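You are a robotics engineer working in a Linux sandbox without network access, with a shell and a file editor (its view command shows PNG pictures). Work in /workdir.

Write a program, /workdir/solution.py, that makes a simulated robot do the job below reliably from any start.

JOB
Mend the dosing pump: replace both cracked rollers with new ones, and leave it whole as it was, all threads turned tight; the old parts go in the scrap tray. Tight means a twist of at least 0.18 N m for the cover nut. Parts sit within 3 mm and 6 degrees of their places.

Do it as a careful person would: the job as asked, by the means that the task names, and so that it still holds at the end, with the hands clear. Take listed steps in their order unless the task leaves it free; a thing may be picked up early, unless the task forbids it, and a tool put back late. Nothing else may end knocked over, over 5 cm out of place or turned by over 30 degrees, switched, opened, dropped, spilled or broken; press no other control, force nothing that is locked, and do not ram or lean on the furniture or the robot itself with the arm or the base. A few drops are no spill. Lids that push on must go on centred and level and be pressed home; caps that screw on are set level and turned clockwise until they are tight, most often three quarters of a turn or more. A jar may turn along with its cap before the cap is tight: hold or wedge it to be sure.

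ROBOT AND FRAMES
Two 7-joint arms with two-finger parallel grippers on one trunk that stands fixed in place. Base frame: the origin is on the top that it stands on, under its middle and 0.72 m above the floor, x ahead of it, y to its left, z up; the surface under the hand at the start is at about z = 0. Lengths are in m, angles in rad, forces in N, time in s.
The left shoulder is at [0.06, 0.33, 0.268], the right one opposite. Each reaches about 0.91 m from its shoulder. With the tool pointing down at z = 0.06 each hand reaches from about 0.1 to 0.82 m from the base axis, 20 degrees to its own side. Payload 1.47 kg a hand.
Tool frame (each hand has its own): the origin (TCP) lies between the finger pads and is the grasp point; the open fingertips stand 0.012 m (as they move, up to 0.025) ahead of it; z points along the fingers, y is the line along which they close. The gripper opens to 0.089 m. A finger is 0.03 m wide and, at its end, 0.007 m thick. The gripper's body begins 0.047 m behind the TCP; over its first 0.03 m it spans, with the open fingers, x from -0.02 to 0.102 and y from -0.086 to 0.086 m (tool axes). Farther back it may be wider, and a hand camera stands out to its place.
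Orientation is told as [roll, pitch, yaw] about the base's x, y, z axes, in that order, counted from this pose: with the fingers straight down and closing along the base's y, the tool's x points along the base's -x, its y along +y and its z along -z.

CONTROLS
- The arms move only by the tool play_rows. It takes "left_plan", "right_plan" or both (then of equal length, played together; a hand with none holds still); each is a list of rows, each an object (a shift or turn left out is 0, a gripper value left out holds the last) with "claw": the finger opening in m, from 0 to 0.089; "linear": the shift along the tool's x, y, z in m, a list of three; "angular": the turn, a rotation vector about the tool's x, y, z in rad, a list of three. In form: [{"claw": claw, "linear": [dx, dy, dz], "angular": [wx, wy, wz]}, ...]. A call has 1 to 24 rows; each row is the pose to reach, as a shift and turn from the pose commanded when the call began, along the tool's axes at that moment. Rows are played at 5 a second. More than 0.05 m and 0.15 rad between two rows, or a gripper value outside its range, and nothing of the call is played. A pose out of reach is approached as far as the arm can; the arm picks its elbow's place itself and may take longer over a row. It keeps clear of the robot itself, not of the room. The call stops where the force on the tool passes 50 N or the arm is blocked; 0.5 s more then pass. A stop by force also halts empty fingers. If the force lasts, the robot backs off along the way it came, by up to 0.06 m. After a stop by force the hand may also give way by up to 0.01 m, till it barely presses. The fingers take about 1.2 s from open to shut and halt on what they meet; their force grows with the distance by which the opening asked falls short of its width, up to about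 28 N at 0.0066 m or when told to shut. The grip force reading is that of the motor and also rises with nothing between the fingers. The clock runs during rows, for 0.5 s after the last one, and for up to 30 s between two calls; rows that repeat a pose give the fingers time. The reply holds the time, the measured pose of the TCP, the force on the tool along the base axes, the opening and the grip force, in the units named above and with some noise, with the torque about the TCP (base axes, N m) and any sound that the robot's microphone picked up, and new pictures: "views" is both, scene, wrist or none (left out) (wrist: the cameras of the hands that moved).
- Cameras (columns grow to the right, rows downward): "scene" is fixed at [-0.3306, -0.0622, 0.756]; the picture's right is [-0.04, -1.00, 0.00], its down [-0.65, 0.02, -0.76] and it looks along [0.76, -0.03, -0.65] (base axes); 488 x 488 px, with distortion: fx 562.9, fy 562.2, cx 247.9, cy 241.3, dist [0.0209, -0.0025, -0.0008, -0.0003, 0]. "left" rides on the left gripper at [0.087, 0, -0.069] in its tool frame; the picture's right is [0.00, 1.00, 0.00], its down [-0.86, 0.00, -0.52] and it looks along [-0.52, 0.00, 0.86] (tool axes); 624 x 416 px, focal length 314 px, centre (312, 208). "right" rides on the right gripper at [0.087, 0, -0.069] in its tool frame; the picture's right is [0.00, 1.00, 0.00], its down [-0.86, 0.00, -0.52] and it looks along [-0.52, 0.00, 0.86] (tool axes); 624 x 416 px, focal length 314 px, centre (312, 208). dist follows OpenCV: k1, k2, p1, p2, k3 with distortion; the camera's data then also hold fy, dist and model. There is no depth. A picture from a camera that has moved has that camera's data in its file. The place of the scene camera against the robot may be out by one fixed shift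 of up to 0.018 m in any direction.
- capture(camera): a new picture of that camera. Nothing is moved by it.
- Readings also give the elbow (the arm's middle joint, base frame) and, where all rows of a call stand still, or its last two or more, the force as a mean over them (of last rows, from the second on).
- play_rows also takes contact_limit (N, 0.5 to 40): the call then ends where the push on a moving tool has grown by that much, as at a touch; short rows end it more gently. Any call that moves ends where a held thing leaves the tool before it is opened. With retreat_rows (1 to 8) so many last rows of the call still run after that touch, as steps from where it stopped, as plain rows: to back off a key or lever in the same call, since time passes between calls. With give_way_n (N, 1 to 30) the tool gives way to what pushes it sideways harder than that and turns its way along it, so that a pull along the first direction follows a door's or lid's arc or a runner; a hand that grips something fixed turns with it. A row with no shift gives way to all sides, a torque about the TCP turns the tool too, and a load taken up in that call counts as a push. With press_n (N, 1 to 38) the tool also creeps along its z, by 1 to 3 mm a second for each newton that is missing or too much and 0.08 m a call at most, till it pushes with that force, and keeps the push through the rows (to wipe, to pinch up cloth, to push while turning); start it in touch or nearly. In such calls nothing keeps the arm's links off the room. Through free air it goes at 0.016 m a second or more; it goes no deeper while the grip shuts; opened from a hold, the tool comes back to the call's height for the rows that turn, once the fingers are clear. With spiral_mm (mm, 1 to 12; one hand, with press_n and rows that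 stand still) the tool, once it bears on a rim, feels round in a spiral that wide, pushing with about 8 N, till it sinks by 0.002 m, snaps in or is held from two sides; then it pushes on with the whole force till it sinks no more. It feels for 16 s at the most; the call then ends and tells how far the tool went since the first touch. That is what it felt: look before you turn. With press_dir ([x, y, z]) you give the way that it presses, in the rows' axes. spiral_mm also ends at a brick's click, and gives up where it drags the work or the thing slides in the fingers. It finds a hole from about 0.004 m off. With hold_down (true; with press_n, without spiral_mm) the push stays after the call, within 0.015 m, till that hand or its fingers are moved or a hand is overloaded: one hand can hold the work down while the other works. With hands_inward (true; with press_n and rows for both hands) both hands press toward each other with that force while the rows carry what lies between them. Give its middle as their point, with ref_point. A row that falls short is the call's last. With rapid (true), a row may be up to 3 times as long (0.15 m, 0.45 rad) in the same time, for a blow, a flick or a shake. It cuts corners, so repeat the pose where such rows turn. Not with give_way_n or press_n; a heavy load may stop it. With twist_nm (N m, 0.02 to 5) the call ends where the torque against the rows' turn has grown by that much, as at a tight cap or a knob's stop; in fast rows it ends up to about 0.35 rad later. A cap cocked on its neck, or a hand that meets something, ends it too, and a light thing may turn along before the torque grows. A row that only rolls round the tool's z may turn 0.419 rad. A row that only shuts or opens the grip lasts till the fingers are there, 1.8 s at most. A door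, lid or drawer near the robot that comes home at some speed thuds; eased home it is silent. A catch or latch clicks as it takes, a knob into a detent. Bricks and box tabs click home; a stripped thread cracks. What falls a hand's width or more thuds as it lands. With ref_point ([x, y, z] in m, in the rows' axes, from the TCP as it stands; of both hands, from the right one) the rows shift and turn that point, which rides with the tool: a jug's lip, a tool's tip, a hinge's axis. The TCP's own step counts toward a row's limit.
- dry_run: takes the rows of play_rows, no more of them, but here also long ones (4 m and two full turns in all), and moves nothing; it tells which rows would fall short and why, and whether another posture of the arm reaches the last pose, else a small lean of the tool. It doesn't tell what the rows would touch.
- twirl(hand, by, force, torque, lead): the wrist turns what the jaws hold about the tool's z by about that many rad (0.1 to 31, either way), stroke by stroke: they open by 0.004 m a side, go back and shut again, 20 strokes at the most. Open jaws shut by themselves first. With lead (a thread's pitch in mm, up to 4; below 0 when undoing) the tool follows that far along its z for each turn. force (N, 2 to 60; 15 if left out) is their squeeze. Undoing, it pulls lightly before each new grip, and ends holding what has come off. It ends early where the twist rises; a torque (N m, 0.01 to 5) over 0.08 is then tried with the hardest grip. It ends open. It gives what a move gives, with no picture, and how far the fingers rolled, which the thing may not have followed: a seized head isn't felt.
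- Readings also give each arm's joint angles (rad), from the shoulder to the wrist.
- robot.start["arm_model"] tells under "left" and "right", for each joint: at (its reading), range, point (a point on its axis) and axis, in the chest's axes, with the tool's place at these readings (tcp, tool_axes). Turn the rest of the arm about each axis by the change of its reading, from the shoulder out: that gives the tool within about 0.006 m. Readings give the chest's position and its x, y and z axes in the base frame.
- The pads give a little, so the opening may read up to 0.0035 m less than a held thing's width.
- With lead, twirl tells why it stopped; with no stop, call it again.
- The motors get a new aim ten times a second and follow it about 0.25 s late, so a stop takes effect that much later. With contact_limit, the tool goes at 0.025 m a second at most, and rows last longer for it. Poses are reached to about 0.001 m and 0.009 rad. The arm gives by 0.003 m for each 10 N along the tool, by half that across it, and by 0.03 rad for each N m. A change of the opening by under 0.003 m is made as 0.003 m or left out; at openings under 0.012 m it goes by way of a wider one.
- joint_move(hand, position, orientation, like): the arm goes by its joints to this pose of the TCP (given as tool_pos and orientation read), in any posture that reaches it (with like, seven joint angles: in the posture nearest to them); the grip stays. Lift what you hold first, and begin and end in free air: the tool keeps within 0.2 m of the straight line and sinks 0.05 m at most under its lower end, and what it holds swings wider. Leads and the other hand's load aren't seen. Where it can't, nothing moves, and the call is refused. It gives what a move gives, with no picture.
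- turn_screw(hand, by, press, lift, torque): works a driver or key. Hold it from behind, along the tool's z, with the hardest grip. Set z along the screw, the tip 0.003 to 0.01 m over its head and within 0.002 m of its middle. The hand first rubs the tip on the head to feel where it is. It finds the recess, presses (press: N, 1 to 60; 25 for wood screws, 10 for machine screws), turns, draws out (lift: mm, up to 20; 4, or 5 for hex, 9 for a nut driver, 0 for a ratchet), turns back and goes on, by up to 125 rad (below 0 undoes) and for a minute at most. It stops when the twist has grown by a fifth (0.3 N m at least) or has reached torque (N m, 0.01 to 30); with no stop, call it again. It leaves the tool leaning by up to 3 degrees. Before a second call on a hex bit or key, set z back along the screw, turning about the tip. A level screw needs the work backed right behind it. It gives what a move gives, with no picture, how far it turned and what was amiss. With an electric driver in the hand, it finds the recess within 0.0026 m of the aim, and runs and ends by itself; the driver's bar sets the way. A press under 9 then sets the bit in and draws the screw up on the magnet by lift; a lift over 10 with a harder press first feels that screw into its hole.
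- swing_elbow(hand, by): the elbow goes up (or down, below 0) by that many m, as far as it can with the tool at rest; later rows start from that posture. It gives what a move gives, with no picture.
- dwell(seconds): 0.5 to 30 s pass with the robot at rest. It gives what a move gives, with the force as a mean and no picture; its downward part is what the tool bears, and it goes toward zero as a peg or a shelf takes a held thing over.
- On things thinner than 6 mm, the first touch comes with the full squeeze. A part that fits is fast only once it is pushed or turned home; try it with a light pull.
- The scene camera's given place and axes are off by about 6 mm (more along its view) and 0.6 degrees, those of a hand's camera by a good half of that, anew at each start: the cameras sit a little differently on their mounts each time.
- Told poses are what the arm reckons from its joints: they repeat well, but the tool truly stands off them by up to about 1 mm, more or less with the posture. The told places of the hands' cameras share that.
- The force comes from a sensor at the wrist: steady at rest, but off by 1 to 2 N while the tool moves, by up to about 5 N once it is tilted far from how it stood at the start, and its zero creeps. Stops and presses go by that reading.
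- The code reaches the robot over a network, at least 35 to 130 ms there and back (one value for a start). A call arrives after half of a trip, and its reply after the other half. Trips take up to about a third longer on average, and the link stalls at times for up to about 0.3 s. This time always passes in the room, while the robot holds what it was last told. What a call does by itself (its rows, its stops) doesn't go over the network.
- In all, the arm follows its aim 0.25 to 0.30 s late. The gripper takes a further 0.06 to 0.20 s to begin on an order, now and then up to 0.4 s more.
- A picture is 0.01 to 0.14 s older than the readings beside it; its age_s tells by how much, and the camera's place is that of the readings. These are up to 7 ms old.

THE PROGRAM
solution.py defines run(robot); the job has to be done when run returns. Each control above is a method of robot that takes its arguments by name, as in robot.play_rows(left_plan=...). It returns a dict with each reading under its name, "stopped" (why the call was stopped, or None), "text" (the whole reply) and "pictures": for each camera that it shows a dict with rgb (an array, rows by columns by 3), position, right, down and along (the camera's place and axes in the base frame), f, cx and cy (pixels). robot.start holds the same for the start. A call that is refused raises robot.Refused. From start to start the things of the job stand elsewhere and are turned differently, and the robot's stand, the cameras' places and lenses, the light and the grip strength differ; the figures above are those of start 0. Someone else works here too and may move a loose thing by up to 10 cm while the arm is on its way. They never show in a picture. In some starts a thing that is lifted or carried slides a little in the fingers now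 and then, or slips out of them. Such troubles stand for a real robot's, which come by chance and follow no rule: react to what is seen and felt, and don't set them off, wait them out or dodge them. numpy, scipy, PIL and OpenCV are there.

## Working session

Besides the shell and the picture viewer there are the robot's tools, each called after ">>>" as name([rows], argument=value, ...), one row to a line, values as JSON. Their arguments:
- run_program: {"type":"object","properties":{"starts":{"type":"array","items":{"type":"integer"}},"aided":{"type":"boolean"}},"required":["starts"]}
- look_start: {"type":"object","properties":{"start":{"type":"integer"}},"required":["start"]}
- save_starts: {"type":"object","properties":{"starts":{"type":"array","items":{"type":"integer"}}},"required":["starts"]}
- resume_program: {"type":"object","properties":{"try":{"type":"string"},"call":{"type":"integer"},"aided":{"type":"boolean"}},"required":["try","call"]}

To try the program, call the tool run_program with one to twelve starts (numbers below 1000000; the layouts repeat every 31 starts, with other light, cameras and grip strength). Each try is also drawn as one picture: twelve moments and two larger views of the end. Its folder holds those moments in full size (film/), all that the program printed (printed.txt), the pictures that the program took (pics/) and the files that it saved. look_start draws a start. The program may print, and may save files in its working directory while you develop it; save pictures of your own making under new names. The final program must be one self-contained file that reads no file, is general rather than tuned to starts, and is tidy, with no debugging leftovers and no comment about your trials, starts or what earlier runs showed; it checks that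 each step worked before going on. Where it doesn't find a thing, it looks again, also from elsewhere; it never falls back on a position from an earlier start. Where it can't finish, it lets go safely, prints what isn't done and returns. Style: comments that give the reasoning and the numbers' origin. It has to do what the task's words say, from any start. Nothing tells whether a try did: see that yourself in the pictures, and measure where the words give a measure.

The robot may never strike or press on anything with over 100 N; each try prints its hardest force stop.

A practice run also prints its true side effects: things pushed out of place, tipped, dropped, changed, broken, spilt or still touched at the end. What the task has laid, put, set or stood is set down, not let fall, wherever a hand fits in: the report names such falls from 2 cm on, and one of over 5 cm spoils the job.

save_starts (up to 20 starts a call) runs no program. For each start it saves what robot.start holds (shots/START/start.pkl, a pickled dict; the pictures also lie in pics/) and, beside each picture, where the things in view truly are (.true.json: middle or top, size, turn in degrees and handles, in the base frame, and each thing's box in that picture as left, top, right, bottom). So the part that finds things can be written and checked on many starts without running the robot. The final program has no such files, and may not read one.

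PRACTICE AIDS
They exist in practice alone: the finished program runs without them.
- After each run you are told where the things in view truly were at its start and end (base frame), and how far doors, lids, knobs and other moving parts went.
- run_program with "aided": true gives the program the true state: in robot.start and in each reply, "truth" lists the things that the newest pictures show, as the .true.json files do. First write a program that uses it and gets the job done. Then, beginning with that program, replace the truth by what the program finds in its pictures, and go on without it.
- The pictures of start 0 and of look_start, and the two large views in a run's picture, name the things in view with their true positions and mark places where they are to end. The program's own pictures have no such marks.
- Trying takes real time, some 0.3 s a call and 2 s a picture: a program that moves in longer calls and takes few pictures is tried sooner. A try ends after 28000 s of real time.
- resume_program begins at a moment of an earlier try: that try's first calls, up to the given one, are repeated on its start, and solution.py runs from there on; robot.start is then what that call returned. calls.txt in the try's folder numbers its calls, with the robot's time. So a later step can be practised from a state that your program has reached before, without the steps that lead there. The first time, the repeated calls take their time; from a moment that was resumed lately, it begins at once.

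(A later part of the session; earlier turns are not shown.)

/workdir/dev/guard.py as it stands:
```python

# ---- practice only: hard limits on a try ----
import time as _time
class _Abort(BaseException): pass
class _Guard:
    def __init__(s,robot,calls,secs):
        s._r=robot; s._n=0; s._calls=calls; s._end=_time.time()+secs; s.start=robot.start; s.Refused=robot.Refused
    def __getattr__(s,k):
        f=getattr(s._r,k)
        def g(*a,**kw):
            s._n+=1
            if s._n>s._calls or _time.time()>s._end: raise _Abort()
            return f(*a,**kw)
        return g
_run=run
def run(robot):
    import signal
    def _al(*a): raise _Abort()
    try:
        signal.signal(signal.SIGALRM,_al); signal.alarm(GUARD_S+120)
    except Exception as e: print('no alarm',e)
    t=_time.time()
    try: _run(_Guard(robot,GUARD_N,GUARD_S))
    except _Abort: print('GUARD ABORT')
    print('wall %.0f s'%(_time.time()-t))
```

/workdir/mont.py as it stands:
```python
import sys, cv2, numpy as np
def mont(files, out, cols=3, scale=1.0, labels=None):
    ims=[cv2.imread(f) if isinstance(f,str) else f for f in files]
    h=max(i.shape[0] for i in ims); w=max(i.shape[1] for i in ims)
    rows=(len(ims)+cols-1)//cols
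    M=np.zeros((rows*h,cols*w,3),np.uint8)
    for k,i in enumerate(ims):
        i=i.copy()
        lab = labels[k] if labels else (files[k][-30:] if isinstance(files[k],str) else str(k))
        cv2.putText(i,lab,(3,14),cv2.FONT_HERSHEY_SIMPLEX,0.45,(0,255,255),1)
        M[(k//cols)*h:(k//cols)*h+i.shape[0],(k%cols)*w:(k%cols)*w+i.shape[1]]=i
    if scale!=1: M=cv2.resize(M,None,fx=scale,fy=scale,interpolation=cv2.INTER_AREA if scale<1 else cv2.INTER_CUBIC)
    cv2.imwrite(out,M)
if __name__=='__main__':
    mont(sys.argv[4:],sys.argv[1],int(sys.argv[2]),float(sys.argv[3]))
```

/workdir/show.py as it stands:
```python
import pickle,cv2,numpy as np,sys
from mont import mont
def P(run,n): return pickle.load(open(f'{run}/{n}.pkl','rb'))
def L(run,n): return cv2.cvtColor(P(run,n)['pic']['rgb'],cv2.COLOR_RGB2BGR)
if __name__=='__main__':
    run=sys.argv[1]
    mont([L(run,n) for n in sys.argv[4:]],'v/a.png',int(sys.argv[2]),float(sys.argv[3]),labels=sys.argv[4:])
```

>>> resume_program(try="runs/011_start2", call=304, aided=true)

```text
start 2: the program ran to its end; ended at 862 s after 42 calls; force stops 0; side effects: none; picture: runs/012_start2/film.png
truly, at the start (base frame, m): pump tube middle [0.26, -0.15, 0.063], turned -90.0 degrees; roller middle [0.179, -0.009, 0.015], turned 63.0 degrees; roller middle [0.24, 0.106, 0.015], turned -109.0 degrees; rotor bar middle [0.272, -0.15, 0.082], turned -90.0 degrees; pump cover middle [0.262, -0.15, 0.088], turned -90.0 degrees; rotor cap middle [0.272, -0.15, 0.094], turned -90.0 degrees; cover nut middle [0.262, -0.088, 0.118], turned -90.0 degrees; cover nut middle [0.262, -0.212, 0.118], turned -90.0 degrees; cracked roller middle [0.272, -0.171, 0.065], turned -90.0 degrees; scrap top [0.255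, 0.24, 0.007], turned -90.0 degrees; leaflet middle [0.553, -0.011, 0.133], turned -87.0 degrees; scrap screen middle [0.348, -0.442, 0.017], turned 1.0 degrees; scrap tray middle [0.255, 0.24, 0.018], turned -90.0 degrees
truly, at the end (base frame, m): pump tube middle [0.26, -0.15, 0.063], turned -90.0 degrees; roller middle [0.272, -0.17, 0.065], turned 63.0 degrees; roller middle [0.272, -0.129, 0.065], turned -106.0 degrees; rotor bar middle [0.272, -0.15, 0.082], turned -89.0 degrees; pump cover middle [0.262, -0.15, 0.088], turned -90.0 degrees; rotor cap middle [0.272, -0.15, 0.094], turned -90.0 degrees; cover nut middle [0.348, 0.08, 0.012], turned 90.0 degrees; cover nut middle [0.262, -0.088, 0.118], turned 62.0 degrees; cracked roller middle [0.256, 0.26, 0.019], turned -90.0 degrees; cracked roller middle [0.256, 0.219, 0.019], turned -90.0 degrees; scrap top [0.255, 0.24, 0.007], turned -90.0 degrees; leaflet middle [0.553, -0.011, 0.133], turned -87.0 degrees; scrap screen middle [0.348, -0.442, 0.017], turned 1.0 degrees; scrap screen middle [0.35, -0.603, 0.017], turned -1.0 degrees; rinse arm middle [0.257, -0.565, 0.014], turned -90.0 degrees; scrap tray middle [0.255, 0.24, 0.018], turned -90.0 degrees
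0.8] T [-0.25, 0.24, -0.03] w 0.0253 gf 28.2 q7 -2.838  
back t=839 p [0.2622, -0.0882, 0.1371] o [0.012, -0.002, -1.399] F [1.1, 0.6, 1.0] T [-0.13, 0.13, -0.02] w 0.0344 gf 0.1 q7 2.85  
grip t=840 p [0.2616, -0.0879, 0.1372] o [0.014, -0.003, -1.401] F [0.5, 0.6, 0.6] T [-0.13, 0.06, -0.04] w 0.0256 gf 28.2 q7 2.852  
turn t=844 p [0.2615, -0.0879, 0.1361] o [0.003, -0.009, -0.824] F [0.3, 1.1, 0.9] T [-0.28, 0.26, 0.01] w 0.0256 gf 27.6 q7 -2.834  
row 1 steps farther than a row can; nothing moved
back t=849 p [0.2624, -0.0883, 0.1364] o [0.014, -0.004, -1.403] F [0.6, 0.8, 0.7] T [-0.14, 0.06, -0.01] w 0.0344 gf 0.1 q7 2.85  
grip t=850 p [0.2617, -0.0885, 0.1365] o [0.012, -0.004, -1.405] F [-1.6, 0.7, 1.0] T [-0.14, 0.11, -0.01] w 0.0256 gf 28.1 q7 2.847  
turn t=853 p [0.2617, -0.0878, 0.1359] o [-0.005, 0.005, 1.686] F [-0.2, 0.0, 0.6] T [-0.13, 0.16, 0.0] w 0.0256 gf 27.5 q7 -0.332 stopped in row 9 (left hand): the torque grew by the amount asked; the 
    cover nut [0.348, 0.08, 0.012] 90.0 0
    cover nut [0.262, -0.088, 0.118] 90.0 0
tight t=854 p [0.2617, -0.0878, 0.1359] o [-0.003, 0.005, 1.632] F [-0.2, 0.5, 0.8] T [-0.15, 0.04, 0.04] w 0.0256 gf 28.2 q7 -0.386  
tight t=855 p [0.2617, -0.0878, 0.1359] o [-0.003, 0.005, 1.576] F [0.5, -0.2, 0.8] T [-0.11, 0.1, 0.08] w 0.0256 gf 28.1 q7 -0.442  
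tight t=856 p [0.2617, -0.0877, 0.1359] o [-0.005, 0.005, 1.515] F [0.4, 0.4, 0.5] T [-0.07, -0.07, 0.06] w 0.0256 gf 27.6 q7 -0.501  
tight t=856 p [0.2617, -0.0877, 0.1359] o [-0.005, 0.005, 1.458] F [0.4, 0.2, 0.7] T [-0.09, -0.12, 0.07] w 0.0256 gf 27.9 q7 -0.56  
tight t=857 p [0.2618, -0.0877, 0.1359] o [-0.005, 0.007, 1.394] F [0.4, 0.7, 1.1] T [-0.13, 0.1, 0.13] w 0.0256 gf 28.1 q7 -0.623  
tight t=858 p [0.2618, -0.0877, 0.1359] o [-0.005, 0.007, 1.337] F [-0.1, 1.4, 1.5] T [-0.13, 0.02, 0.13] w 0.0256 gf 28.4 q7 -0.682  
tight t=859 p [0.2619, -0.0876, 0.1359] o [-0.004, 0.007, 1.279] F [0.6, 1.3, 1.1] T [-0.14, 0.09, 0.18] w 0.0256 gf 27.4 q7 -0.74  
tight t=860 p [0.2619, -0.0877, 0.1359] o [-0.003, 0.001, 1.22] F [1.1, -0.5, 0.7] T [-0.01, -0.03, 0.16] w 0.0256 gf 28.0 q7 -0.796  
tight t=860 p [0.2619, -0.0877, 0.1358] o [-0.003, 0.004, 1.159] F [0.8, 0.0, 0.8] T [-0.1, 0.09, 0.21] w 0.0256 gf 28.0 q7 -0.859  
tight t=861 p [0.2619, -0.0877, 0.1358] o [-0.003, 0.004, 1.099] F [0.2, 0.8, 1.2] T [-0.18, 0.14, 0.31] w 0.0256 gf 27.5 q7 -0.918  
    cover nut [0.348, 0.08, 0.012] 90.0 0
    cover nut [0.262, -0.088, 0.118] 62.0 0
wall 52 s
```

```bash
cd /workdir && cat runs/012_start2/printed.txt | cut -c1-600 | head -16; tail -2 runs/012_start2/calls.txt
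```

```text
{'stopped': None, 'text': 'every row is in reach', 'every row is in reach': '', 'truth': [{'name': 'pump tube', 'centre': [0.26, -0.15, 0.063], 'size': [0.08, 0.103, 0.024], 'yaw': -90.0, 'tilt': 0, 'foot_top_z': [0.051, 0.075]}, {'name': 'roller', 'centre': [0.272, -0.17, 0.065], 'size': [0.018, 0.018, 0.024], 'yaw': 63.0, 'tilt': 0, 'foot_top_z': [0.053, 0.077]}, {'name': 'roller', 'centre': [0.272, -0.129, 0.065], 'size': [0.018, 0.018, 0.024], 'yaw': -106.0, 'tilt': 0, 'foot_top_z': [0.053, 0.077]}, {'name': 'rotor bar', 'centre': [0.272, -0.15, 0.082], 'size': [0.06, 0.02, 0.01], 'yaw': -
{'stopped': None, 'text': "left hand would fall short: row 4 (row 4: the arm would meet the robot's body; short by 0.0 m and 0.524 rad; another posture of the arm reaches the last pose)", 'left hand would fall short': "row 4 (row 4: the arm would meet the robot's body; short by 0.0 m and 0.524 rad; another posture of the arm reaches the last pose)", 'truth': [{'name': 'pump tube', 'centre': [0.26, -0.15, 0.063], 'size': [0.08, 0.103, 0.024], 'yaw': -90.0, 'tilt': 0, 'foot_top_z': [0.051, 0.075]}, {'name': 'roller', 'centre': [0.272, -0.17, 0.065], 'size': [0.018, 0.018, 0.024], 'yaw': 63.0, 't
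{'stopped': None, 'text': "left hand would fall short: row 2, 3 (row 2: the arm would meet the robot's body; short by 0.018 m and 0.0 rad; no clear posture reaches the last pose from here; it does with the tool turned by [-0.262, -0.454, 0.0] rad about the base axes)", 'left hand would fall short': "row 2, 3 (row 2: the arm would meet the robot's body; short by 0.018 m and 0.0 rad; no clear posture reaches the last pose from here; it does with the tool turned by [-0.262, -0.454, 0.0] rad about the base axes)", 'truth': [{'name': 'pump tube', 'centre': [0.26, -0.15, 0.063], 'size': [0.08, 0.103
back t=800 p [0.2614, -0.0883, 0.1405] o [0.014, -0.003, -1.398] F [0.6, 0.7, 0.5] T [-0.12, 0.07, -0.03] w 0.0392 gf 0.1 q7 2.841  
grip t=801 p [0.2615, -0.0879, 0.1406] o [0.014, -0.003, -1.405] F [-0.1, 0.9, 1.0] T [-0.11, 0.07, 0.01] w 0.0256 gf 27.7 q7 2.833  
turn t=804 p [0.2616, -0.088, 0.1397] o [0.004, -0.011, -0.822] F [1.0, 1.1, 0.6] T [-0.27, 0.19, -0.02] w 0.0256 gf 28.2 q7 -2.843  
row 1 steps farther than a row can; nothing moved
back t=809 p [0.2619, -0.0877, 0.1397] o [0.016, 0.0, -1.4] F [0.7, 0.6, 0.6] T [-0.11, 0.08, -0.02] w 0.0344 gf 0.1 q7 2.848  
grip t=810 p [0.2616, -0.0878, 0.1398] o [0.016, 0.0, -1.402] F [-0.4, 0.3, 1.1] T [-0.13, 0.09, -0.04] w 0.0253 gf 27.9 q7 2.847  
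turn t=815 p [0.2613, -0.0879, 0.1389] o [0.0, -0.012, -0.824] F [-1.9, 3.0, 1.9] T [-0.44, 0.28, 0.0] w 0.0253 gf 28.1 q7 -2.845  
back t=820 p [0.2623, -0.0872, 0.1386] o [0.012, 0.0, -1.403] F [0.7, 0.8, 0.6] T [-0.14, 0.07, -0.02] w 0.0344 gf 0.1 q7 2.831  
grip t=821 p [0.2616, -0.0879, 0.1391] o [0.011, 0.0, -1.407] F [-0.9, 1.3, 0.6] T [-0.14, 0.07, -0.02] w 0.0256 gf 27.8 q7 2.827  
turn t=825 p [0.2613, -0.0878, 0.1379] o [0.004, -0.01, -0.824] F [-2.2, 3.6, 2.6] T [-0.41, 0.27, 0.01] w 0.0256 gf 27.7 q7 -2.845  
row 1 steps farther than a row can; nothing moved
back t=829 p [0.2621, -0.0883, 0.1377] o [0.014, -0.002, -1.401] F [0.5, 1.0, 0.6] T [-0.16, 0.04, -0.02] w 0.0344 gf 0.0 q7 2.841  
grip t=830 p [0.2615, -0.088, 0.1378] o [0.012, -0.002, -1.403] F [-1.7, 0.4, 0.9] T [-0.13, 0.1, -0.02] w 0.0256 gf 27.8 q7 2.84  
342 861.2 s capture
343 862.3 s play_rows
```

```bash
cd /workdir && python3 - <<'EOF'
import pickle,os,numpy as np
from scipy.spatial.transform import Rotation as Rot
R0=np.diag([-1.,1.,-1.])
for s in [0,1,2,3,4,5,9,10,13,20,21,22,29,30,32,47]:
    st=pickle.load(open(f'shots/{s}/start.pkl','rb'))
    R=Rot.from_euler('xyz',st['left_orientation']).as_matrix()@R0
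    c=st['pictures']['left']
    print(s,np.round(st['left_joint angles'],1),np.round(st['right_joint angles'],1),np.round(R.T@(c['position']-st['left_tool_pos'])*1000,1),np.round(R.T@c['along'],3),c['f'],c['rgb'].shape[:2],'dist' in c, np.round(st['pictures']['scene']['position'],2))
st=pickle.load(open(f'shots/2/start.pkl','rb'));print(st['arm_model']['left']['point'][0],st['arm_model']['right']['point'][0])
EOF
python3 mont.py v/a.png 3 1 shots/10/pics/000_{scene,left,right}.png shots/29/pics/000_{scene,left,right}.png
```

```text
0 [ 0.8 -0.   0.2  1.6  0.   1.6 -2.2] [-1.1 -0.4  0.5  2.   0.2  1.5  2.5] [ 86.7  -0.7 -69.1] [-0.518 -0.002  0.856] 313.8 (416, 624) False [-0.33 -0.06  0.76]
1 [ 0.7 -0.3  0.1  1.8  0.   1.6 -2.3] [ 1.3 -0.9 -0.6  2.1 -0.5  1.8 -2.4] [ 86.5  -0.2 -69.2] [-0.517 -0.001  0.856] 313.8 (416, 624) False [-0.45 -0.62  1.02]
2 [ 0.8 -0.2 -0.1  1.8 -0.   1.5 -2.5] [ 1.3 -0.8 -0.7  2.1 -0.5  1.6 -2.4] [ 86.4   0.3 -69.1] [-0.518 -0.001  0.856] 313.8 (416, 624) False [-0.04 -0.44  0.8 ]
3 [ 0.8  0.1  0.   1.7 -0.   1.4 -2.3] [ 1.8 -0.6 -1.4  1.7 -0.6  1.6 -2.7] [ 86.8   0.1 -69.1] [-0.518 -0.     0.855] 313.8 (416, 624) False [ 0.41 -0.82  0.72]
4 [ 0.8 -0.3  0.1  1.9  0.   1.5 -2.3] [-1.1 -0.4  0.6  1.9  0.2  1.6  2.6] [ 86.5   0.4 -69.4] [-0.518 -0.     0.856] 313.8 (416, 624) False [0.19 0.69 0.7 ]
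5 [ 0.8 -0.   0.2  1.7  0.   1.5 -2.2] [-1.1 -0.3  0.6  2.   0.2  1.4  2.6] [ 86.3  -0.4 -69.2] [-0.516 -0.001  0.856] 313.8 (416, 624) False [ 0.49 -1.15  0.86]
9 [ 0.5  0.2  0.2  1.5 -0.   1.5 -2.4] [-0.9 -0.6  0.4  2.2  0.2  1.6  2.5] [ 86.6  -0.5 -69.2] [-0.517 -0.001  0.856] 313.8 (416, 624) False [ 0.44 -0.79  0.63]
10 [ 1.2 -0.7 -0.7  2.2 -0.4  1.6 -2.5] [ 0.7 -0.3 -0.1  1.9 -0.   1.5 -2.5] [ 87.    0.6 -68.9] [-0.518 -0.     0.856] 313.8 (416, 624) False [0.02 0.44 0.84]
13 [ 0.2  0.1  0.4  1.4 -0.   1.6 -2.6] [-1.4 -0.3  0.4  2.1  0.1  1.4  2.1] [ 87.3  -0.3 -69.4] [-0.518  0.001  0.855] 313.8 (416, 624) False [-0.02 -0.01  1.12]
20 [ 0.9 -0.1  0.   1.6  0.   1.6 -2.2] [-1.6 -0.3  0.4  1.9  0.1  1.5  1.9] [ 86.7   0.4 -68.9] [-0.516 -0.001  0.856] 313.8 (416, 624) False [-0.01  0.02  1.12]
21 [ 0.8  0.1  0.1  1.8 -0.   1.3 -2.3] [ 1.8 -0.6 -1.4  1.8 -0.6  1.5 -2.7] [ 87.1  -0.3 -69.1] [-0.518  0.001  0.855] 313.8 (416, 624) False [-0.14 -0.42  0.92]
22 [ 0.8 -0.1  0.2  1.7  0.   1.5 -2.2] [-1.  -0.6  0.5  2.   0.3  1.7  2.6] [ 86.6  -0.5 -69.1] [-0.519 -0.002  0.855] 313.8 (416, 624) False [-0.26 -0.75  1.02]
29 [ 0.8  0.1  0.1  1.7 -0.   1.4 -2.3] [-1.2 -0.4  0.7  2.   0.2  1.4  2.6] [ 86.6   0.1 -69.4] [-0.517  0.001  0.856] 313.8 (416, 624) False [-0.4   0.    1.39]
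30 [ 0.7  0.2  0.2  1.4 -0.   1.6 -2.2] [-0.9 -0.7  0.5  2.1  0.3  1.7  2.6] [ 87.3   0.  -69.1] [-0.518  0.     0.856] 313.8 (416, 624) False [-0.01 -0.02  1.  ]
32 [ 0.2  0.3  0.5  1.4 -0.2  1.4 -2.5] [ 1.1 -1.  -0.6  2.2 -0.5  1.7 -2.5] [ 86.9   0.  -69.1] [-0.516 -0.001  0.857] 313.8 (416, 624) False [-0.01  0.12  0.96]
47 [ 0.4  0.2  0.3  1.4 -0.1  1.5 -2.4] [ 1.1 -0.6 -0.8  2.1 -0.4  1.5 -2.7] [ 87.   -0.1 -68.9] [-0.515 -0.001  0.857] 313.8 (416, 624) False [-0.33 -0.13  0.72]
[0.06, 0.33, 0.0] [0.06, -0.33, 0.0]
```

View /workdir/v/a.png

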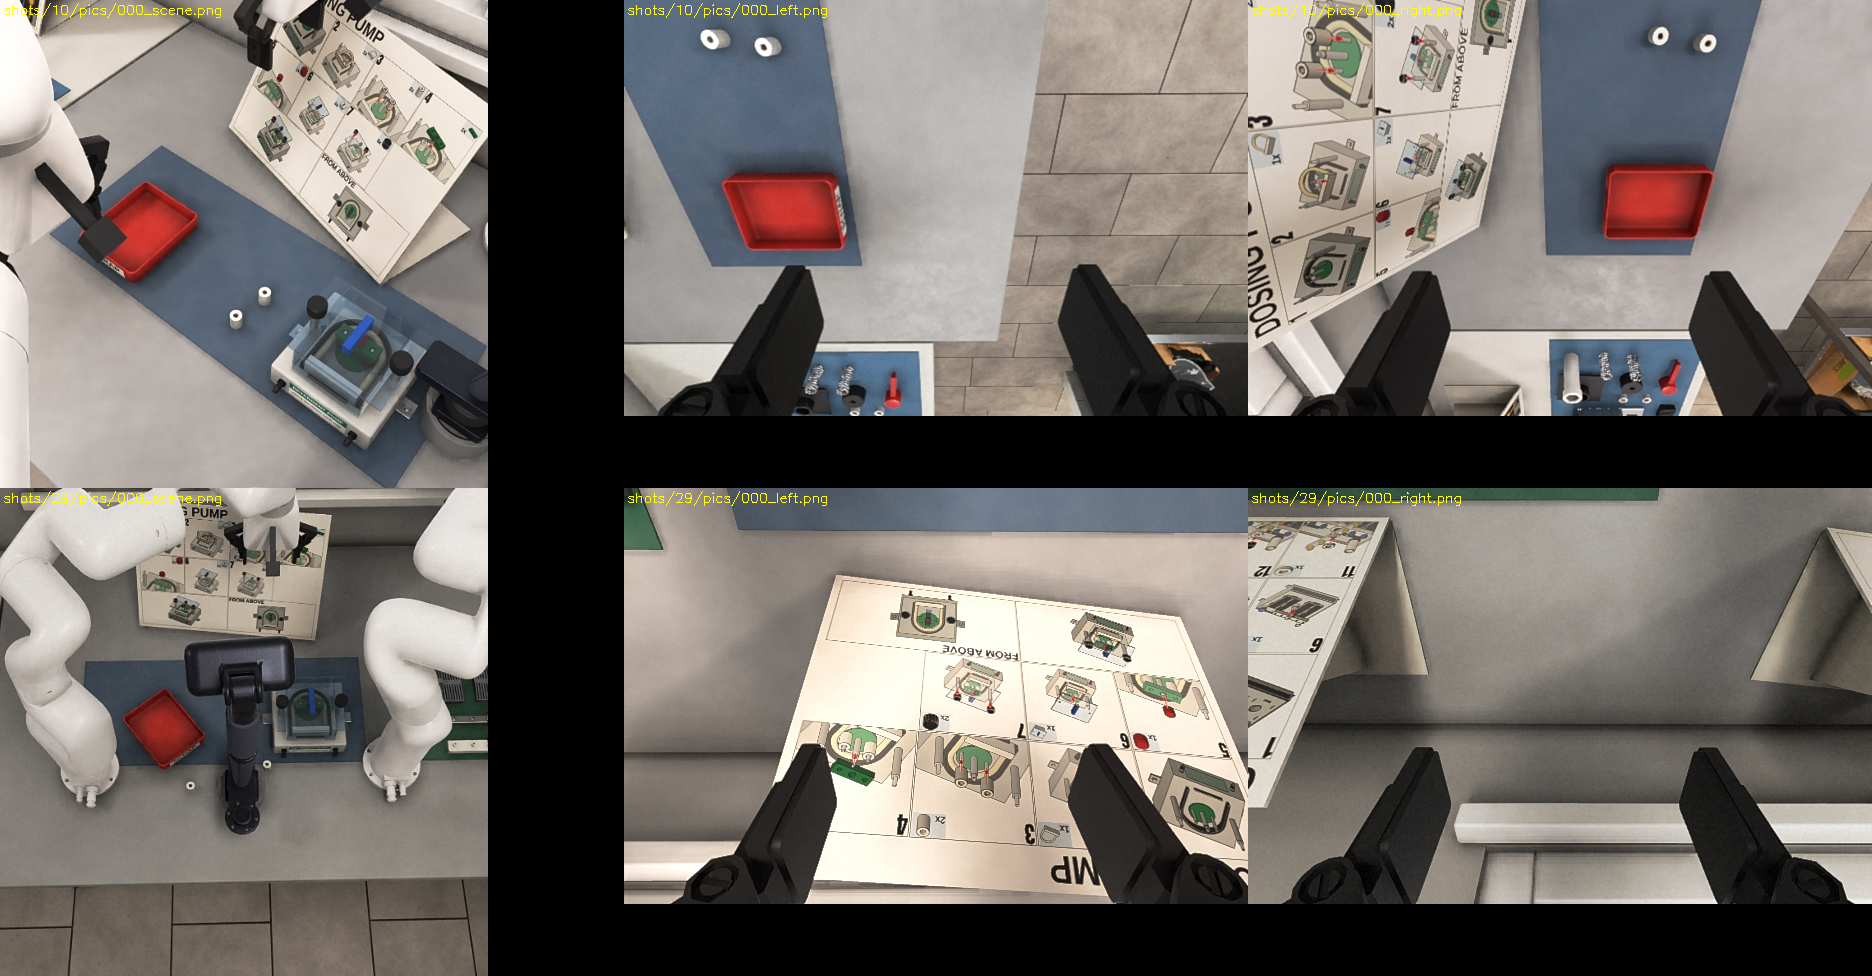

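```bash
cd /workdir && cat > geo.py <<'EOF'
import numpy as np,cv2
from show import P
def proj(pic,X):
    d=np.asarray(X,float)-pic['position']; z=d@pic['along']
    return np.stack([pic['cx']+pic['f']*(d@pic['right'])/z,pic['cy']+pic['f']*(d@pic['down'])/z],-1)
def rect(pic,c,z,half=0.09,res=0.0003,yaw=-np.pi/2,grid=True):
    n=int(round(half/res)); a=np.arange(-n,n+1)*res
    u,v=np.meshgrid(a,-a)
    X=np.stack([c[0]+u*np.cos(yaw)-v*np.sin(yaw),c[1]+u*np.sin(yaw)+v*np.cos(yaw),np.full_like(u,z)],-1)
    m=proj(pic,X).astype(np.float32)
    im=cv2.cvtColor(cv2.remap(pic['rgb'],m[...,0],m[...,1],cv2.INTER_CUBIC),cv2.COLOR_RGB2BGR)
    if grid:
        o=im.copy()
        for k in range(-int(half*100),int(half*100)+1):
            p=int(round(n+k*0.01/res)); col=(0,0,255) if k%5==0 else (0,255,255)
            cv2.line(o,(p,0),(p,2*n),col,1);cv2.line(o,(0,p),(2*n,p),col,1)
        im=cv2.addWeighted(im,0.7,o,0.3,0)
    return im
EOF
python3 - <<'EOF'
from geo import *
from mont import mont
c=(0.262,-0.15)
ims=[];lab=[]
for run,n,z in [('009','d5',0.051),('009','d5',0.0615),('009','d5',0.075),('008','b1',0.051),('007','a1',0.109),('007','a1',0.125)]:
    ims.append(rect(P(f'runs/{run}_start2',n)['pic'],c,z)); lab.append(f'{n} z={z}')
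mont(ims,'v/a.png',3,1,lab)
EOF
```

```text
(no output)
```

View /workdir/v/a.png

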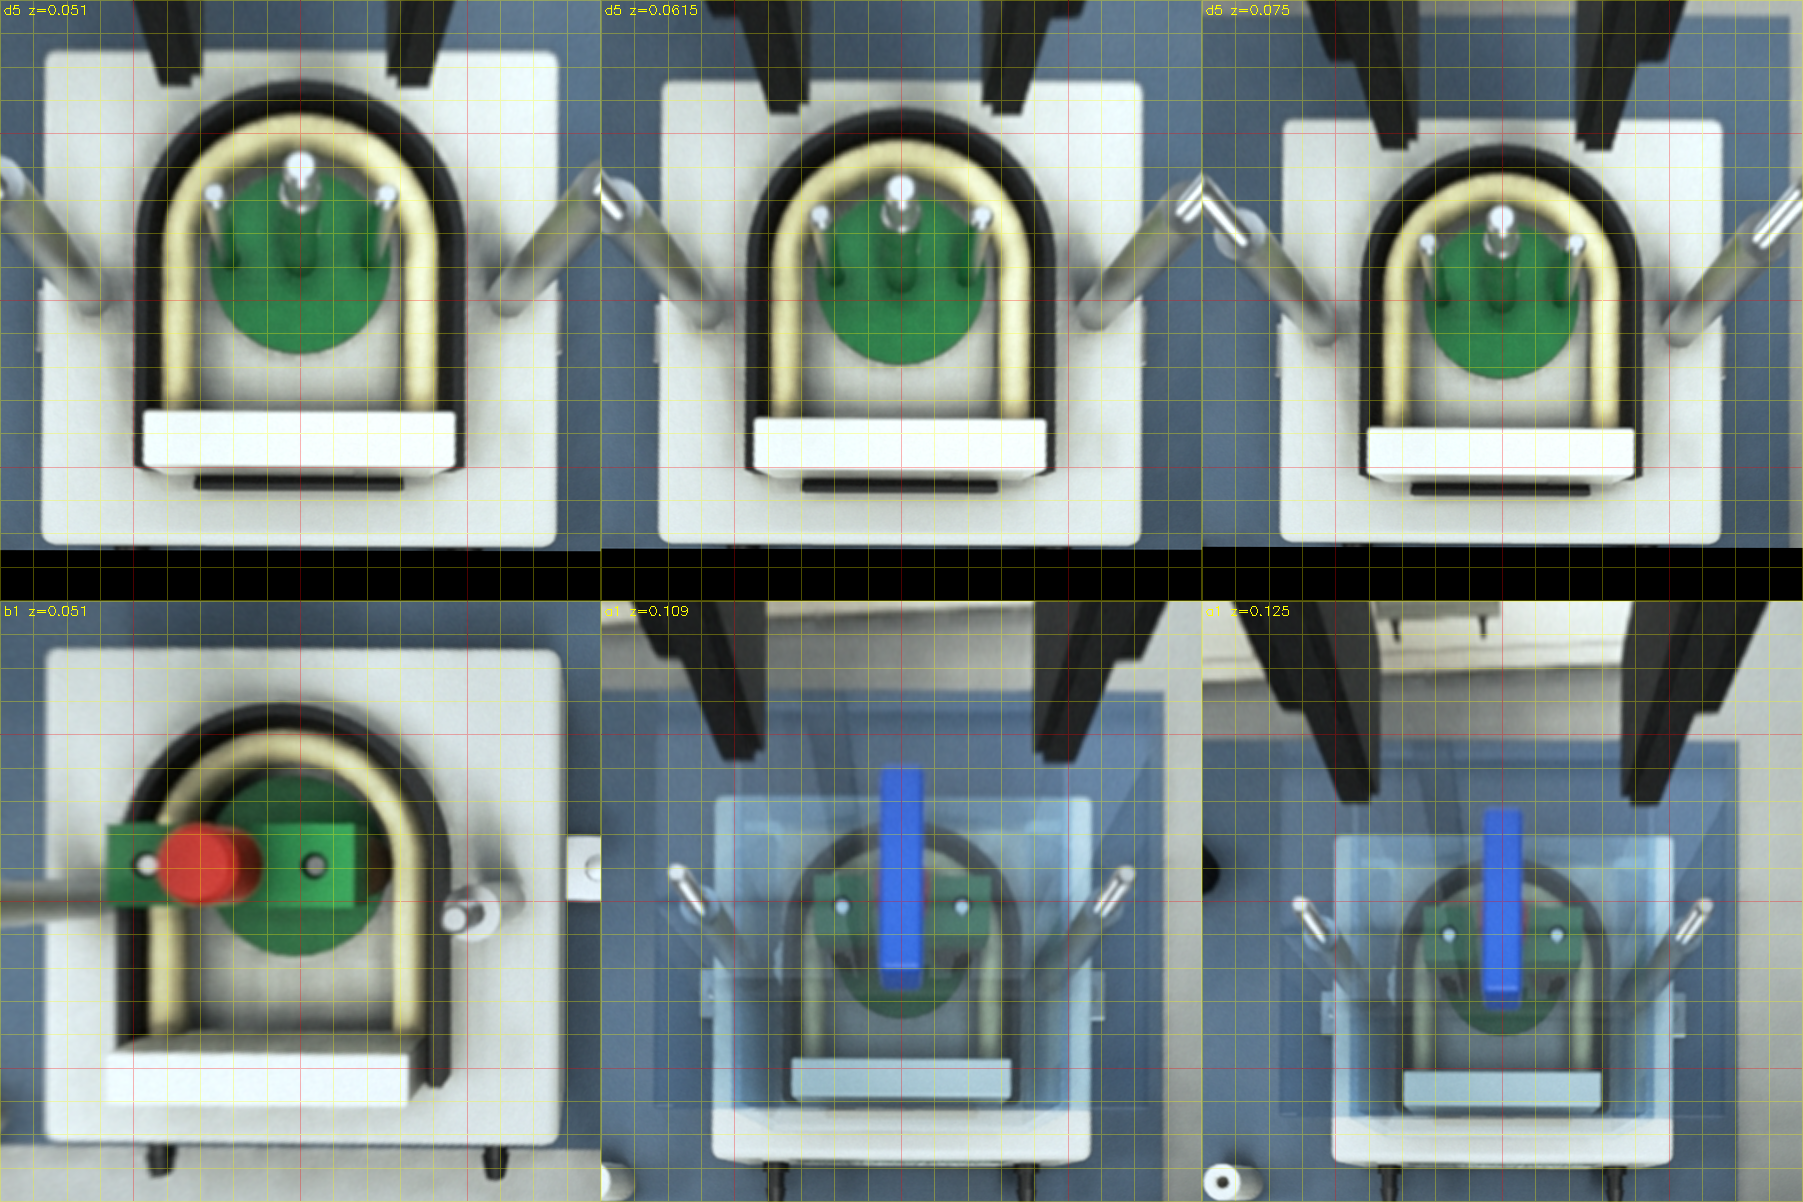

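```bash
cd /workdir
cat > dev/motion.py <<'EOF'
class Failure(Exception):
    """A step that did not work and that its caller may try again or give up."""


def wrap(a):
    return (a + np.pi) % (2 * np.pi) - np.pi


def unit(angle):
    return np.array([np.cos(angle), np.sin(angle)])


def at(xy, z):
    return np.array([xy[0], xy[1], z], float)


def tool_axes(yaw, pitch=0.0, roll=0.0):
    """Tool axes (columns) for an orientation as the robot tells it."""
    return Rot.from_euler("xyz", [roll, pitch, yaw]).as_matrix() @ np.diag([-1.0, 1.0, -1.0])


class Arm:
    """One arm, moved by absolute poses (place, yaw, pitch) in the base frame."""

    def __init__(self, robot, side):
        self.robot, self.side = robot, side
        self.sign = 1 if side == "left" else -1
        self.shoulder = np.array(robot.start["arm_model"][side]["point"][0][:2], float)
        self.reply = robot.start
        self.forget_aim()

    def read(self, name):
        return np.array(self.reply[self.side + "_" + name], float)

    @property
    def pos(self):
        return self.read("tool_pos")

    @property
    def axes(self):
        roll, pitch, yaw = self.read("orientation")
        return tool_axes(yaw, pitch, roll)

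    @property
    def width(self):
        return float(self.read("grip_width"))

    @property
    def yaw(self):
        return float(self.read("orientation")[2])

    def forget_aim(self):
        """Rows count from the commanded pose, which no reply tells; start again from the measured one."""
        self.aim, self.aim_axes, self.samples = self.pos, self.axes, 1

    def bearing(self, p):
        return np.arctan2(p[1] - self.shoulder[1], p[0] - self.shoulder[0])

    def wrist_for(self, p, yaw):
        """The last joint's angle (mirrored for the right arm) with the hand upright at p and the elbow up."""
        return wrap(yaw - self.bearing(p) - np.pi)

    def rows_to(self, poses, claw=None):
        """Rows for (place, axes) poses; turns of more than half a round stay continuous."""
        rows, before = [], np.zeros(3)
        for p, axes in poses:
            turn = Rot.from_matrix(self.aim_axes.T @ axes).as_rotvec()
            size = np.linalg.norm(turn)
            if size > 1e-6:
                turn = min((turn * (1 + k * 2 * np.pi / size) for k in (0, -1, 1)),
                           key=lambda t: np.linalg.norm(t - before))
            before = turn
            rows.append({"linear": (self.aim_axes.T @ (p - self.aim)).tolist(), "angular": turn.tolist()})
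            if claw is not None:
                rows[-1]["claw"] = float(np.clip(claw, 0, 0.089))
        return rows

    def path(self, stops, step, turn_step):
        """Poses along straight lines through stops of (place, yaw, pitch); yaw None keeps the heading.

        The hand turns the way round that keeps the last joint inside its range.
        """
        roll, pitch, yaw = Rot.from_matrix(self.aim_axes @ np.diag([-1.0, 1.0, -1.0])).as_euler("xyz")
        here, angles = self.aim, np.array([yaw, pitch, roll])
        joint = self.sign * self.read("joint angles")[6]
        wrist = joint + wrap(self.wrist_for(here, yaw) - joint)
        poses = []
        for p, yaw, pitch in stops:
            swing = wrap(self.bearing(p) - self.bearing(here))
            if yaw is None:
                goal, wrist = np.array([angles[0], pitch, 0.0]), wrist - swing
            else:
                goal = np.array([angles[0] + self.wrist_for(p, yaw) - wrist + swing, pitch, 0.0])
                wrist = self.wrist_for(p, yaw)
            n = int(max(1, np.ceil(np.linalg.norm(p - here) / step), np.ceil(np.linalg.norm(goal - angles) / turn_step)))
            poses += [(here + (p - here) * k / n, tool_axes(*(angles + (goal - angles) * k / n))) for k in range(1, n + 1)]
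            here, angles = p, goal
        return poses

    def can_reach(self, stops):
        """Whether the arm could follow these stops from where it is without meeting a limit or the robot."""
        poses = self.path(stops, 0.12, 0.7)
        if len(poses) > 24:
            poses = self.path(stops, 0.3, 1.5)
        try:
            reply = self.robot.dry_run(**{self.side + "_plan": self.rows_to(poses)})
        except self.robot.Refused:
            return False
        return "fall short" not in reply["text"]

    def play(self, poses, claw=None, **options):
        """One call. Returns why it stopped, or None."""
        self.reply = self.robot.play_rows(**{self.side + "_plan": self.rows_to(poses, claw)}, **options)
        short = "out of reach" in self.reply["text"]
        if self.reply["stopped"] or short or "press_n" in options:
            self.forget_aim()
        else:
            # Each pose is missed by a new 0.4 mm or so: the mean miss is the error of our own aim.
            self.aim, self.aim_axes = poses[-1]
            if claw is None or claw > 0:
                self.samples = min(self.samples + 1, 5)
                self.aim = self.aim + (self.pos - self.aim) / self.samples
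                miss = Rot.from_matrix(self.axes @ self.aim_axes.T).as_rotvec()
                self.aim_axes = Rot.from_rotvec(miss / self.samples).as_matrix() @ self.aim_axes
        if short:
            raise Failure("the %s arm cannot get to %s" % (self.side, np.round(poses[-1][0], 3)))
        return self.reply["stopped"]

    def follow(self, stops, claw=None, step=0.035, **options):
        poses = self.path(stops, step, 0.14)
        for k in range(0, len(poses), 24):
            stopped = self.play(poses[k:k + 24], claw, **options)
            if stopped:
                return stopped
        return None

    def move(self, p, yaw=None, pitch=0.0, **options):
        return self.follow([(np.array(p, float), yaw, pitch)], **options)

    def grip(self, width):
        """Sets the opening with the hand at rest."""
        self.reply = self.robot.play_rows(**{self.side + "_plan": [{"claw": float(np.clip(width, 0, 0.089))}]})
        return self.width
EOF
cat > dev/e3.py <<'EOF'
import pickle
GUARD_N,GUARD_S=300,500
def run(robot):
    L=Arm(robot,'left'); R=Arm(robot,'right'); T={}
    def note(rep):
        for t in rep.get('truth',[]):
            if 'centre' in t: T[(t['name'],tuple(t['centre']))]=t
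    def snap(name,A=L):
        rep=robot.capture(camera=A.side); note(rep)
        pickle.dump({'pic':rep['pictures'][A.side],'truth':rep['truth'],'p':A.pos,'R':A.axes,'w':A.width},open(name+'.pkl','wb'))
    g=lambda n:[t for t in T.values() if t['name']==n]
    note(robot.start)
    L.move([0.25,L.pos[1],0.38],0,0.35); snap('first')
    c=np.array(g('pump cover')[0]['centre'][:2]); py=np.radians(g('pump cover')[0]['yaw']); U,V=unit(py),unit(py+np.pi/2)
    best=None
    for az in np.radians(np.arange(-120,40,10)):
        for r in (0.3,0.38,0.46):
            p=R.shoulder+r*unit(az)
            if (p-c)@V>0.27: continue
            d=min(np.linalg.norm(p-c-U*u) for u in (0.1,0,-0.1,-0.2,-0.3,-0.4))
            s=min(d,0.33)-0.1*np.linalg.norm(p-R.pos[:2])
            if best is None or s>best[0]: best=(s,p)
    p=at(best[1],0.45); w=R.wrist_for(R.pos,R.yaw); yaw=R.bearing(p)+np.pi+np.clip(w,-2.2,2.2)
    print('park',p,R.can_reach([(p,yaw,0)]),R.read('joint angles'))
    try: R.move(p,yaw)
    except Failure as e: print(e)
    print(R.read('joint angles'),R.read('elbow'))
    for k,(u,v) in enumerate([(-0.3,-0.02),(0.05,0.0)]):
        p=c+U*u+V*v; p[0]=max(p[0],0.23)
        d=p-L.shoulder; p=L.shoulder+d*max(1,0.28/np.linalg.norm(d))
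        try: L.move(at(p,0.36),0,0.45); snap('s%d'%k)
        except Failure as e: print(e)
    y0=py+np.pi/2
    for k,(u,dy,z) in enumerate([(0,0,0.19),(-0.062,0,0.165),(0,np.pi/2,0.17),(0,np.pi,0.19),(0.062,np.pi,0.165)]):
        st=[(at(c+U*u,z),y0+dy,0)]
        if not L.can_reach(st): print('no view',k); continue
        L.follow(st,claw=0.045); snap('c%d'%k)
    L.move(at(c,0.2),L.bearing(c)+np.pi); print(L.read('joint angles'))
    for u in (-0.062,0.062):
        p=at(c+U*u,0.137); b=L.bearing(p)+np.pi
        print('nut',p.round(3),[int(L.can_reach([(p,b,0),(p,b+w,0)])) for w in (-2.9,-2.4,-1.8,-1.2,0,1.2,1.8,2.4,2.9)])
    for t in g('roller')+g('scrap tray'):
        p=np.array(t['centre'][:2]); hub=at([max(p[0],0.22),p[1]],0.2); out=''
        for yaw in np.radians(np.arange(0,360,30)):
            out+=str(int(L.can_reach([(hub,yaw,0),(at(p,0.2),yaw,0),(at(p,0.037),yaw,0)])))
        print(t['name'],p,out)
EOF
cat > dev/head.py <<'EOF'
import cv2
import numpy as np
from scipy.optimize import least_squares
from scipy.spatial.transform import Rotation as Rot
EOF
cat dev/head.py dev/motion.py dev/e3.py dev/guard.py > solution.py
```

```text
(no output)
```

>>> run_program(starts=[1,10,29,21], aided=true)

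```text
start 1: the program ran to its end; ended at 25 s after 78 calls; force stops 0; side effects: none; picture: runs/013_start1/film.png
truly, at the start (base frame, m): pump tube middle [0.16, -0.1, 0.063], turned -90.0 degrees; roller middle [0.003, -0.145, 0.012], turned -178.0 degrees; roller middle [0.285, -0.092, 0.015], turned 172.0 degrees; rotor bar middle [0.172, -0.1, 0.082], turned -90.0 degrees; pump cover middle [0.162, -0.1, 0.088], turned -90.0 degrees; rotor cap middle [0.172, -0.1, 0.094], turned -90.0 degrees; cover nut middle [0.162, -0.038, 0.118], turned -90.0 degrees; cover nut middle [0.162, -0.162, 0.118], turned -90.0 degrees; cracked roller middle [0.172, -0.079, 0.065], turned -90.0 degrees; cracked roller middle [0.172, -0.121, 0.065], turned -90.0 degrees; leaflet middle [0.502, 0.056, 0.133], turned -94.0 degrees; scrap screen middle [0.248, -0.392, 0.017], turned 1.0 degrees
truly, at the end (base frame, m): pump tube middle [0.16, -0.1, 0.063], turned -90.0 degrees; roller middle [0.003, -0.145, 0.012], turned -178.0 degrees; roller middle [0.285, -0.092, 0.015], turned 172.0 degrees; rotor bar middle [0.172, -0.1, 0.082], turned -90.0 degrees; pump cover middle [0.162, -0.1, 0.088], turned -90.0 degrees; rotor cap middle [0.172, -0.1, 0.094], turned -90.0 degrees; cover nut middle [0.162, -0.038, 0.118], turned -90.0 degrees; cover nut middle [0.162, -0.162, 0.118], turned -90.0 degrees; cracked roller middle [0.172, -0.079, 0.065], turned -90.0 degrees; cracked roller middle [0.172, -0.121, 0.065], turned -90.0 degrees; scrap tray middle [0.087, 0.162, 0.018], turned -54.0 degrees; scrap screen middle [0.248, -0.392, 0.017], turned 1.0 degrees; leaflet middle [0.502, 0.056, 0.133], turned -94.0 degrees
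park [ 0.4170832  -0.45996765  0.45      ] True [ 1.299 -0.909 -0.641  2.089 -0.506  1.817 -2.407]
[ 1.012 -0.541 -0.89   1.63  -0.433  1.848 -1.777] [ 0.0301 -0.456   0.5362]
[ 0.873 -0.07   0.457  2.197  0.033  1.004 -0.03 ]
nut [ 0.162 -0.038  0.137] [1, 1, 1, 1, 1, 1, 1, 1, 1]
nut [ 0.162 -0.162  0.137] [1, 1, 1, 1, 1, 1, 1, 1, 1]
roller [ 0.003 -0.145] 110011111111
roller [ 0.285 -0.092] 111111111111
scrap tray [0.087 0.162] 111111110011
wall 30 s

start 10: the program ran to its end; ended at 34 s after 80 calls; force stops 0; side effects: none; picture: runs/013_start10/film.png
truly, at the start (base frame, m): pump tube middle [0.15, 0.04, 0.063], turned 180.0 degrees; roller middle [0.32, 0.072, 0.015], turned -143.0 degrees; roller middle [0.313, 0.015, 0.015], turned -7.0 degrees; rotor bar middle [0.15, 0.028, 0.082], turned 180.0 degrees; pump cover middle [0.15, 0.038, 0.088], turned 180.0 degrees; rotor cap middle [0.15, 0.028, 0.094], turned 180.0 degrees; cover nut middle [0.212, 0.038, 0.118], turned 180.0 degrees; cover nut middle [0.088, 0.038, 0.118], turned 180.0 degrees; cracked roller middle [0.17, 0.028, 0.065], turned 180.0 degrees; cracked roller middle [0.129, 0.028, 0.065], turned 180.0 degrees; scrap top [0.54, 0.045, 0.007], turned 180.0 degrees; leaflet middle [0.367, -0.268, 0.134], turned 163.0 degrees; scrap tray middle [0.54, 0.045, 0.018], turned 180.0 degrees
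truly, at the end (base frame, m): pump tube middle [0.15, 0.04, 0.063], turned 180.0 degrees; roller middle [0.32, 0.072, 0.015], turned -143.0 degrees; roller middle [0.313, 0.015, 0.015], turned -7.0 degrees; rotor bar middle [0.15, 0.028, 0.082], turned 180.0 degrees; pump cover middle [0.15, 0.038, 0.088], turned 180.0 degrees; rotor cap middle [0.15, 0.028, 0.094], turned 180.0 degrees; cover nut middle [0.212, 0.038, 0.118], turned 180.0 degrees; cover nut middle [0.088, 0.038, 0.118], turned 180.0 degrees; cracked roller middle [0.17, 0.028, 0.065], turned 180.0 degrees; cracked roller middle [0.129, 0.028, 0.065], turned 180.0 degrees; scrap top [0.54, 0.045, 0.007], turned 180.0 degrees; scrap screen middle [-0.142, -0.048, 0.017], turned -89.0 degrees; leaflet middle [0.367, -0.268, 0.134], turned 163.0 degrees; scrap tray middle [0.54, 0.045, 0.018], turned 180.0 degrees
park [ 0.34190779 -0.22739396  0.45      ] True [ 0.745 -0.272 -0.098  1.906 -0.026  1.506 -2.489]
[ 0.571 -0.51  -0.14   1.864 -0.068  1.782 -2.112] [-0.018  -0.3891  0.5491]
[ 0.841 -0.595  0.387  2.621  0.246  1.091 -0.215]
nut [0.212 0.038 0.137] [1, 1, 1, 1, 1, 1, 1, 1, 1]
nut [0.088 0.038 0.137] [0, 0, 0, 1, 1, 1, 1, 1, 1]
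roller [0.32  0.072] 111111111111
roller [0.313 0.015] 111111111111
scrap tray [0.54  0.045] 111111111111
wall 29 s

start 29: the program crashed; ended at 19 s after 20 calls; force stops 0; side effects: none; picture: runs/013_start29/film.png
truly, at the start (base frame, m): pump tube middle [0.16, -0.15, 0.063], turned -90.0 degrees; roller middle [0.057, -0.056, 0.012], turned -180.0 degrees; roller middle [0.011, 0.109, 0.012], turned -95.0 degrees; rotor bar middle [0.172, -0.15, 0.082], turned -90.0 degrees; pump cover middle [0.162, -0.15, 0.088], turned -90.0 degrees; cover nut middle [0.162, -0.088, 0.118], turned -90.0 degrees; cover nut middle [0.162, -0.212, 0.118], turned -90.0 degrees; cracked roller middle [0.172, -0.129, 0.065], turned -90.0 degrees; cracked roller middle [0.172, -0.171, 0.065], turned -90.0 degrees; scrap top [0.145, 0.169, 0.007], turned -52.0 degrees; leaflet middle [0.49, 0.017, 0.133], turned -97.0 degrees; scrap screen middle [0.248, -0.442, 0.017], turned 1.0 degrees; scrap screen middle [0.25, -0.603, 0.017], turned -1.0 degrees; rinse arm middle [0.157, -0.565, 0.014], turned -90.0 degrees
truly, at the end (base frame, m): pump tube middle [0.16, -0.15, 0.063], turned -90.0 degrees; roller middle [0.057, -0.056, 0.012], turned -180.0 degrees; roller middle [0.011, 0.109, 0.012], turned -95.0 degrees; rotor bar middle [0.172, -0.15, 0.082], turned -90.0 degrees; pump cover middle [0.162, -0.15, 0.088], turned -90.0 degrees; rotor cap middle [0.172, -0.15, 0.094], turned -90.0 degrees; cover nut middle [0.162, -0.088, 0.118], turned -90.0 degrees; cover nut middle [0.162, -0.212, 0.118], turned -90.0 degrees; cracked roller middle [0.172, -0.129, 0.065], turned -90.0 degrees; cracked roller middle [0.172, -0.171, 0.065], turned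 -90.0 degrees; scrap top [0.145, 0.169, 0.007], turned -52.0 degrees; scrap screen middle [0.248, -0.442, 0.017], turned 1.0 degrees; scrap tray middle [0.145, 0.169, 0.018], turned -52.0 degrees; leaflet middle [0.49, 0.017, 0.133], turned -97.0 degrees
park [ 0.4170832  -0.45996765  0.45      ] True [-1.241 -0.367  0.735  2.025  0.248  1.4    2.557]
[-1.119 -0.318  0.586  1.656  0.178  1.751  2.025] [ 0.064  -0.2719  0.56  ]
no view 2
no view 4
Traceback (most recent call last):
  File "solution.py", line 216, in run
    try: _run(_Guard(robot,GUARD_N,GUARD_S))
         ~~~~^^^^^^^^^^^^^^^^^^^^^^^^^^^^^^^
  File "solution.py", line 185, in run
    L.move(at(c,0.2),L.bearing(c)+np.pi); print(L.read('joint angles'))
    ~~~~~~^^^^^^^^^^^^^^^^^^^^^^^^^^^^^^
  File "solution.py", line 142, in move
    return self.follow([(np.array(p, float), yaw, pitch)], **options)
           ~~~~~~~~~~~^^^^^^^^^^^^^^^^^^^^^^^^^^^^^^^^^^^^^^^^^^^^^^^
  File "solution.py", line 136, in follow
    stopped = self.play(poses[k:k + 24], claw, **options)
  File "solution.py", line 130, in play
    raise Failure("the %s arm cannot get to %s" % (self.side, np.round(poses[-1][0], 3)))
<run_path>.Failure: the left arm cannot get to [ 0.162 -0.15   0.2  ]

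start 21: the program ran to its end; ended at 27 s after 78 calls; force stops 0; side effects: none; picture: runs/013_start21/film.png
truly, at the start (base frame, m): pump tube middle [0.16, -0.15, 0.063], turned -90.0 degrees; roller middle [0.19, 0.07, 0.015], turned -36.0 degrees; rotor bar middle [0.172, -0.15, 0.082], turned -90.0 degrees; pump cover middle [0.162, -0.15, 0.088], turned -90.0 degrees; rotor cap middle [0.172, -0.15, 0.094], turned -90.0 degrees; cover nut middle [0.162, -0.088, 0.118], turned -90.0 degrees; cover nut middle [0.162, -0.212, 0.118], turned -90.0 degrees; cracked roller middle [0.172, -0.171, 0.065], turned -90.0 degrees; scrap top [0.142, 0.184, 0.007], turned 72.0 degrees; leaflet middle [0.495, -0.02, 0.133], turned -100.0 degrees; scrap tray middle [0.142, 0.184, 0.018], turned 72.0 degrees
truly, at the end (base frame, m): pump tube middle [0.16, -0.15, 0.063], turned -90.0 degrees; roller middle [0.076, -0.254, 0.015], turned -103.0 degrees; roller middle [0.19, 0.07, 0.015], turned -36.0 degrees; rotor bar middle [0.172, -0.15, 0.082], turned -90.0 degrees; pump cover middle [0.162, -0.15, 0.088], turned -90.0 degrees; rotor cap middle [0.172, -0.15, 0.094], turned -90.0 degrees; cover nut middle [0.162, -0.088, 0.118], turned -90.0 degrees; cover nut middle [0.162, -0.212, 0.118], turned -90.0 degrees; cracked roller middle [0.172, -0.129, 0.065], turned -90.0 degrees; cracked roller middle [0.172, -0.171, 0.065], turned -90.0 degrees; scrap top [0.142, 0.184, 0.007], turned 72.0 degrees; scrap screen middle [0.248, -0.442, 0.017], turned 1.0 degrees; leaflet middle [0.495, -0.02, 0.133], turned -100.0 degrees; scrap tray middle [0.142, 0.184, 0.018], turned 72.0 degrees
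park [ 0.4170832  -0.45996765  0.45      ] True [ 1.819 -0.625 -1.442  1.756 -0.621  1.496 -2.679]
[ 1.004 -0.543 -0.883  1.635 -0.429  1.841 -1.773] [ 0.0281 -0.455   0.5361]
[ 1.059  0.099  0.312  2.011 -0.035  1.033  0.026]
nut [ 0.162 -0.088  0.137] [1, 1, 1, 1, 1, 1, 1, 1, 1]
nut [ 0.162 -0.212  0.137] [0, 0, 0, 0, 1, 1, 1, 1, 1]
roller [0.19 0.07] 111111111111
roller [ 0.076 -0.254] 000000000000
scrap tray [0.142 0.184] 000000000000
wall 37 s
```

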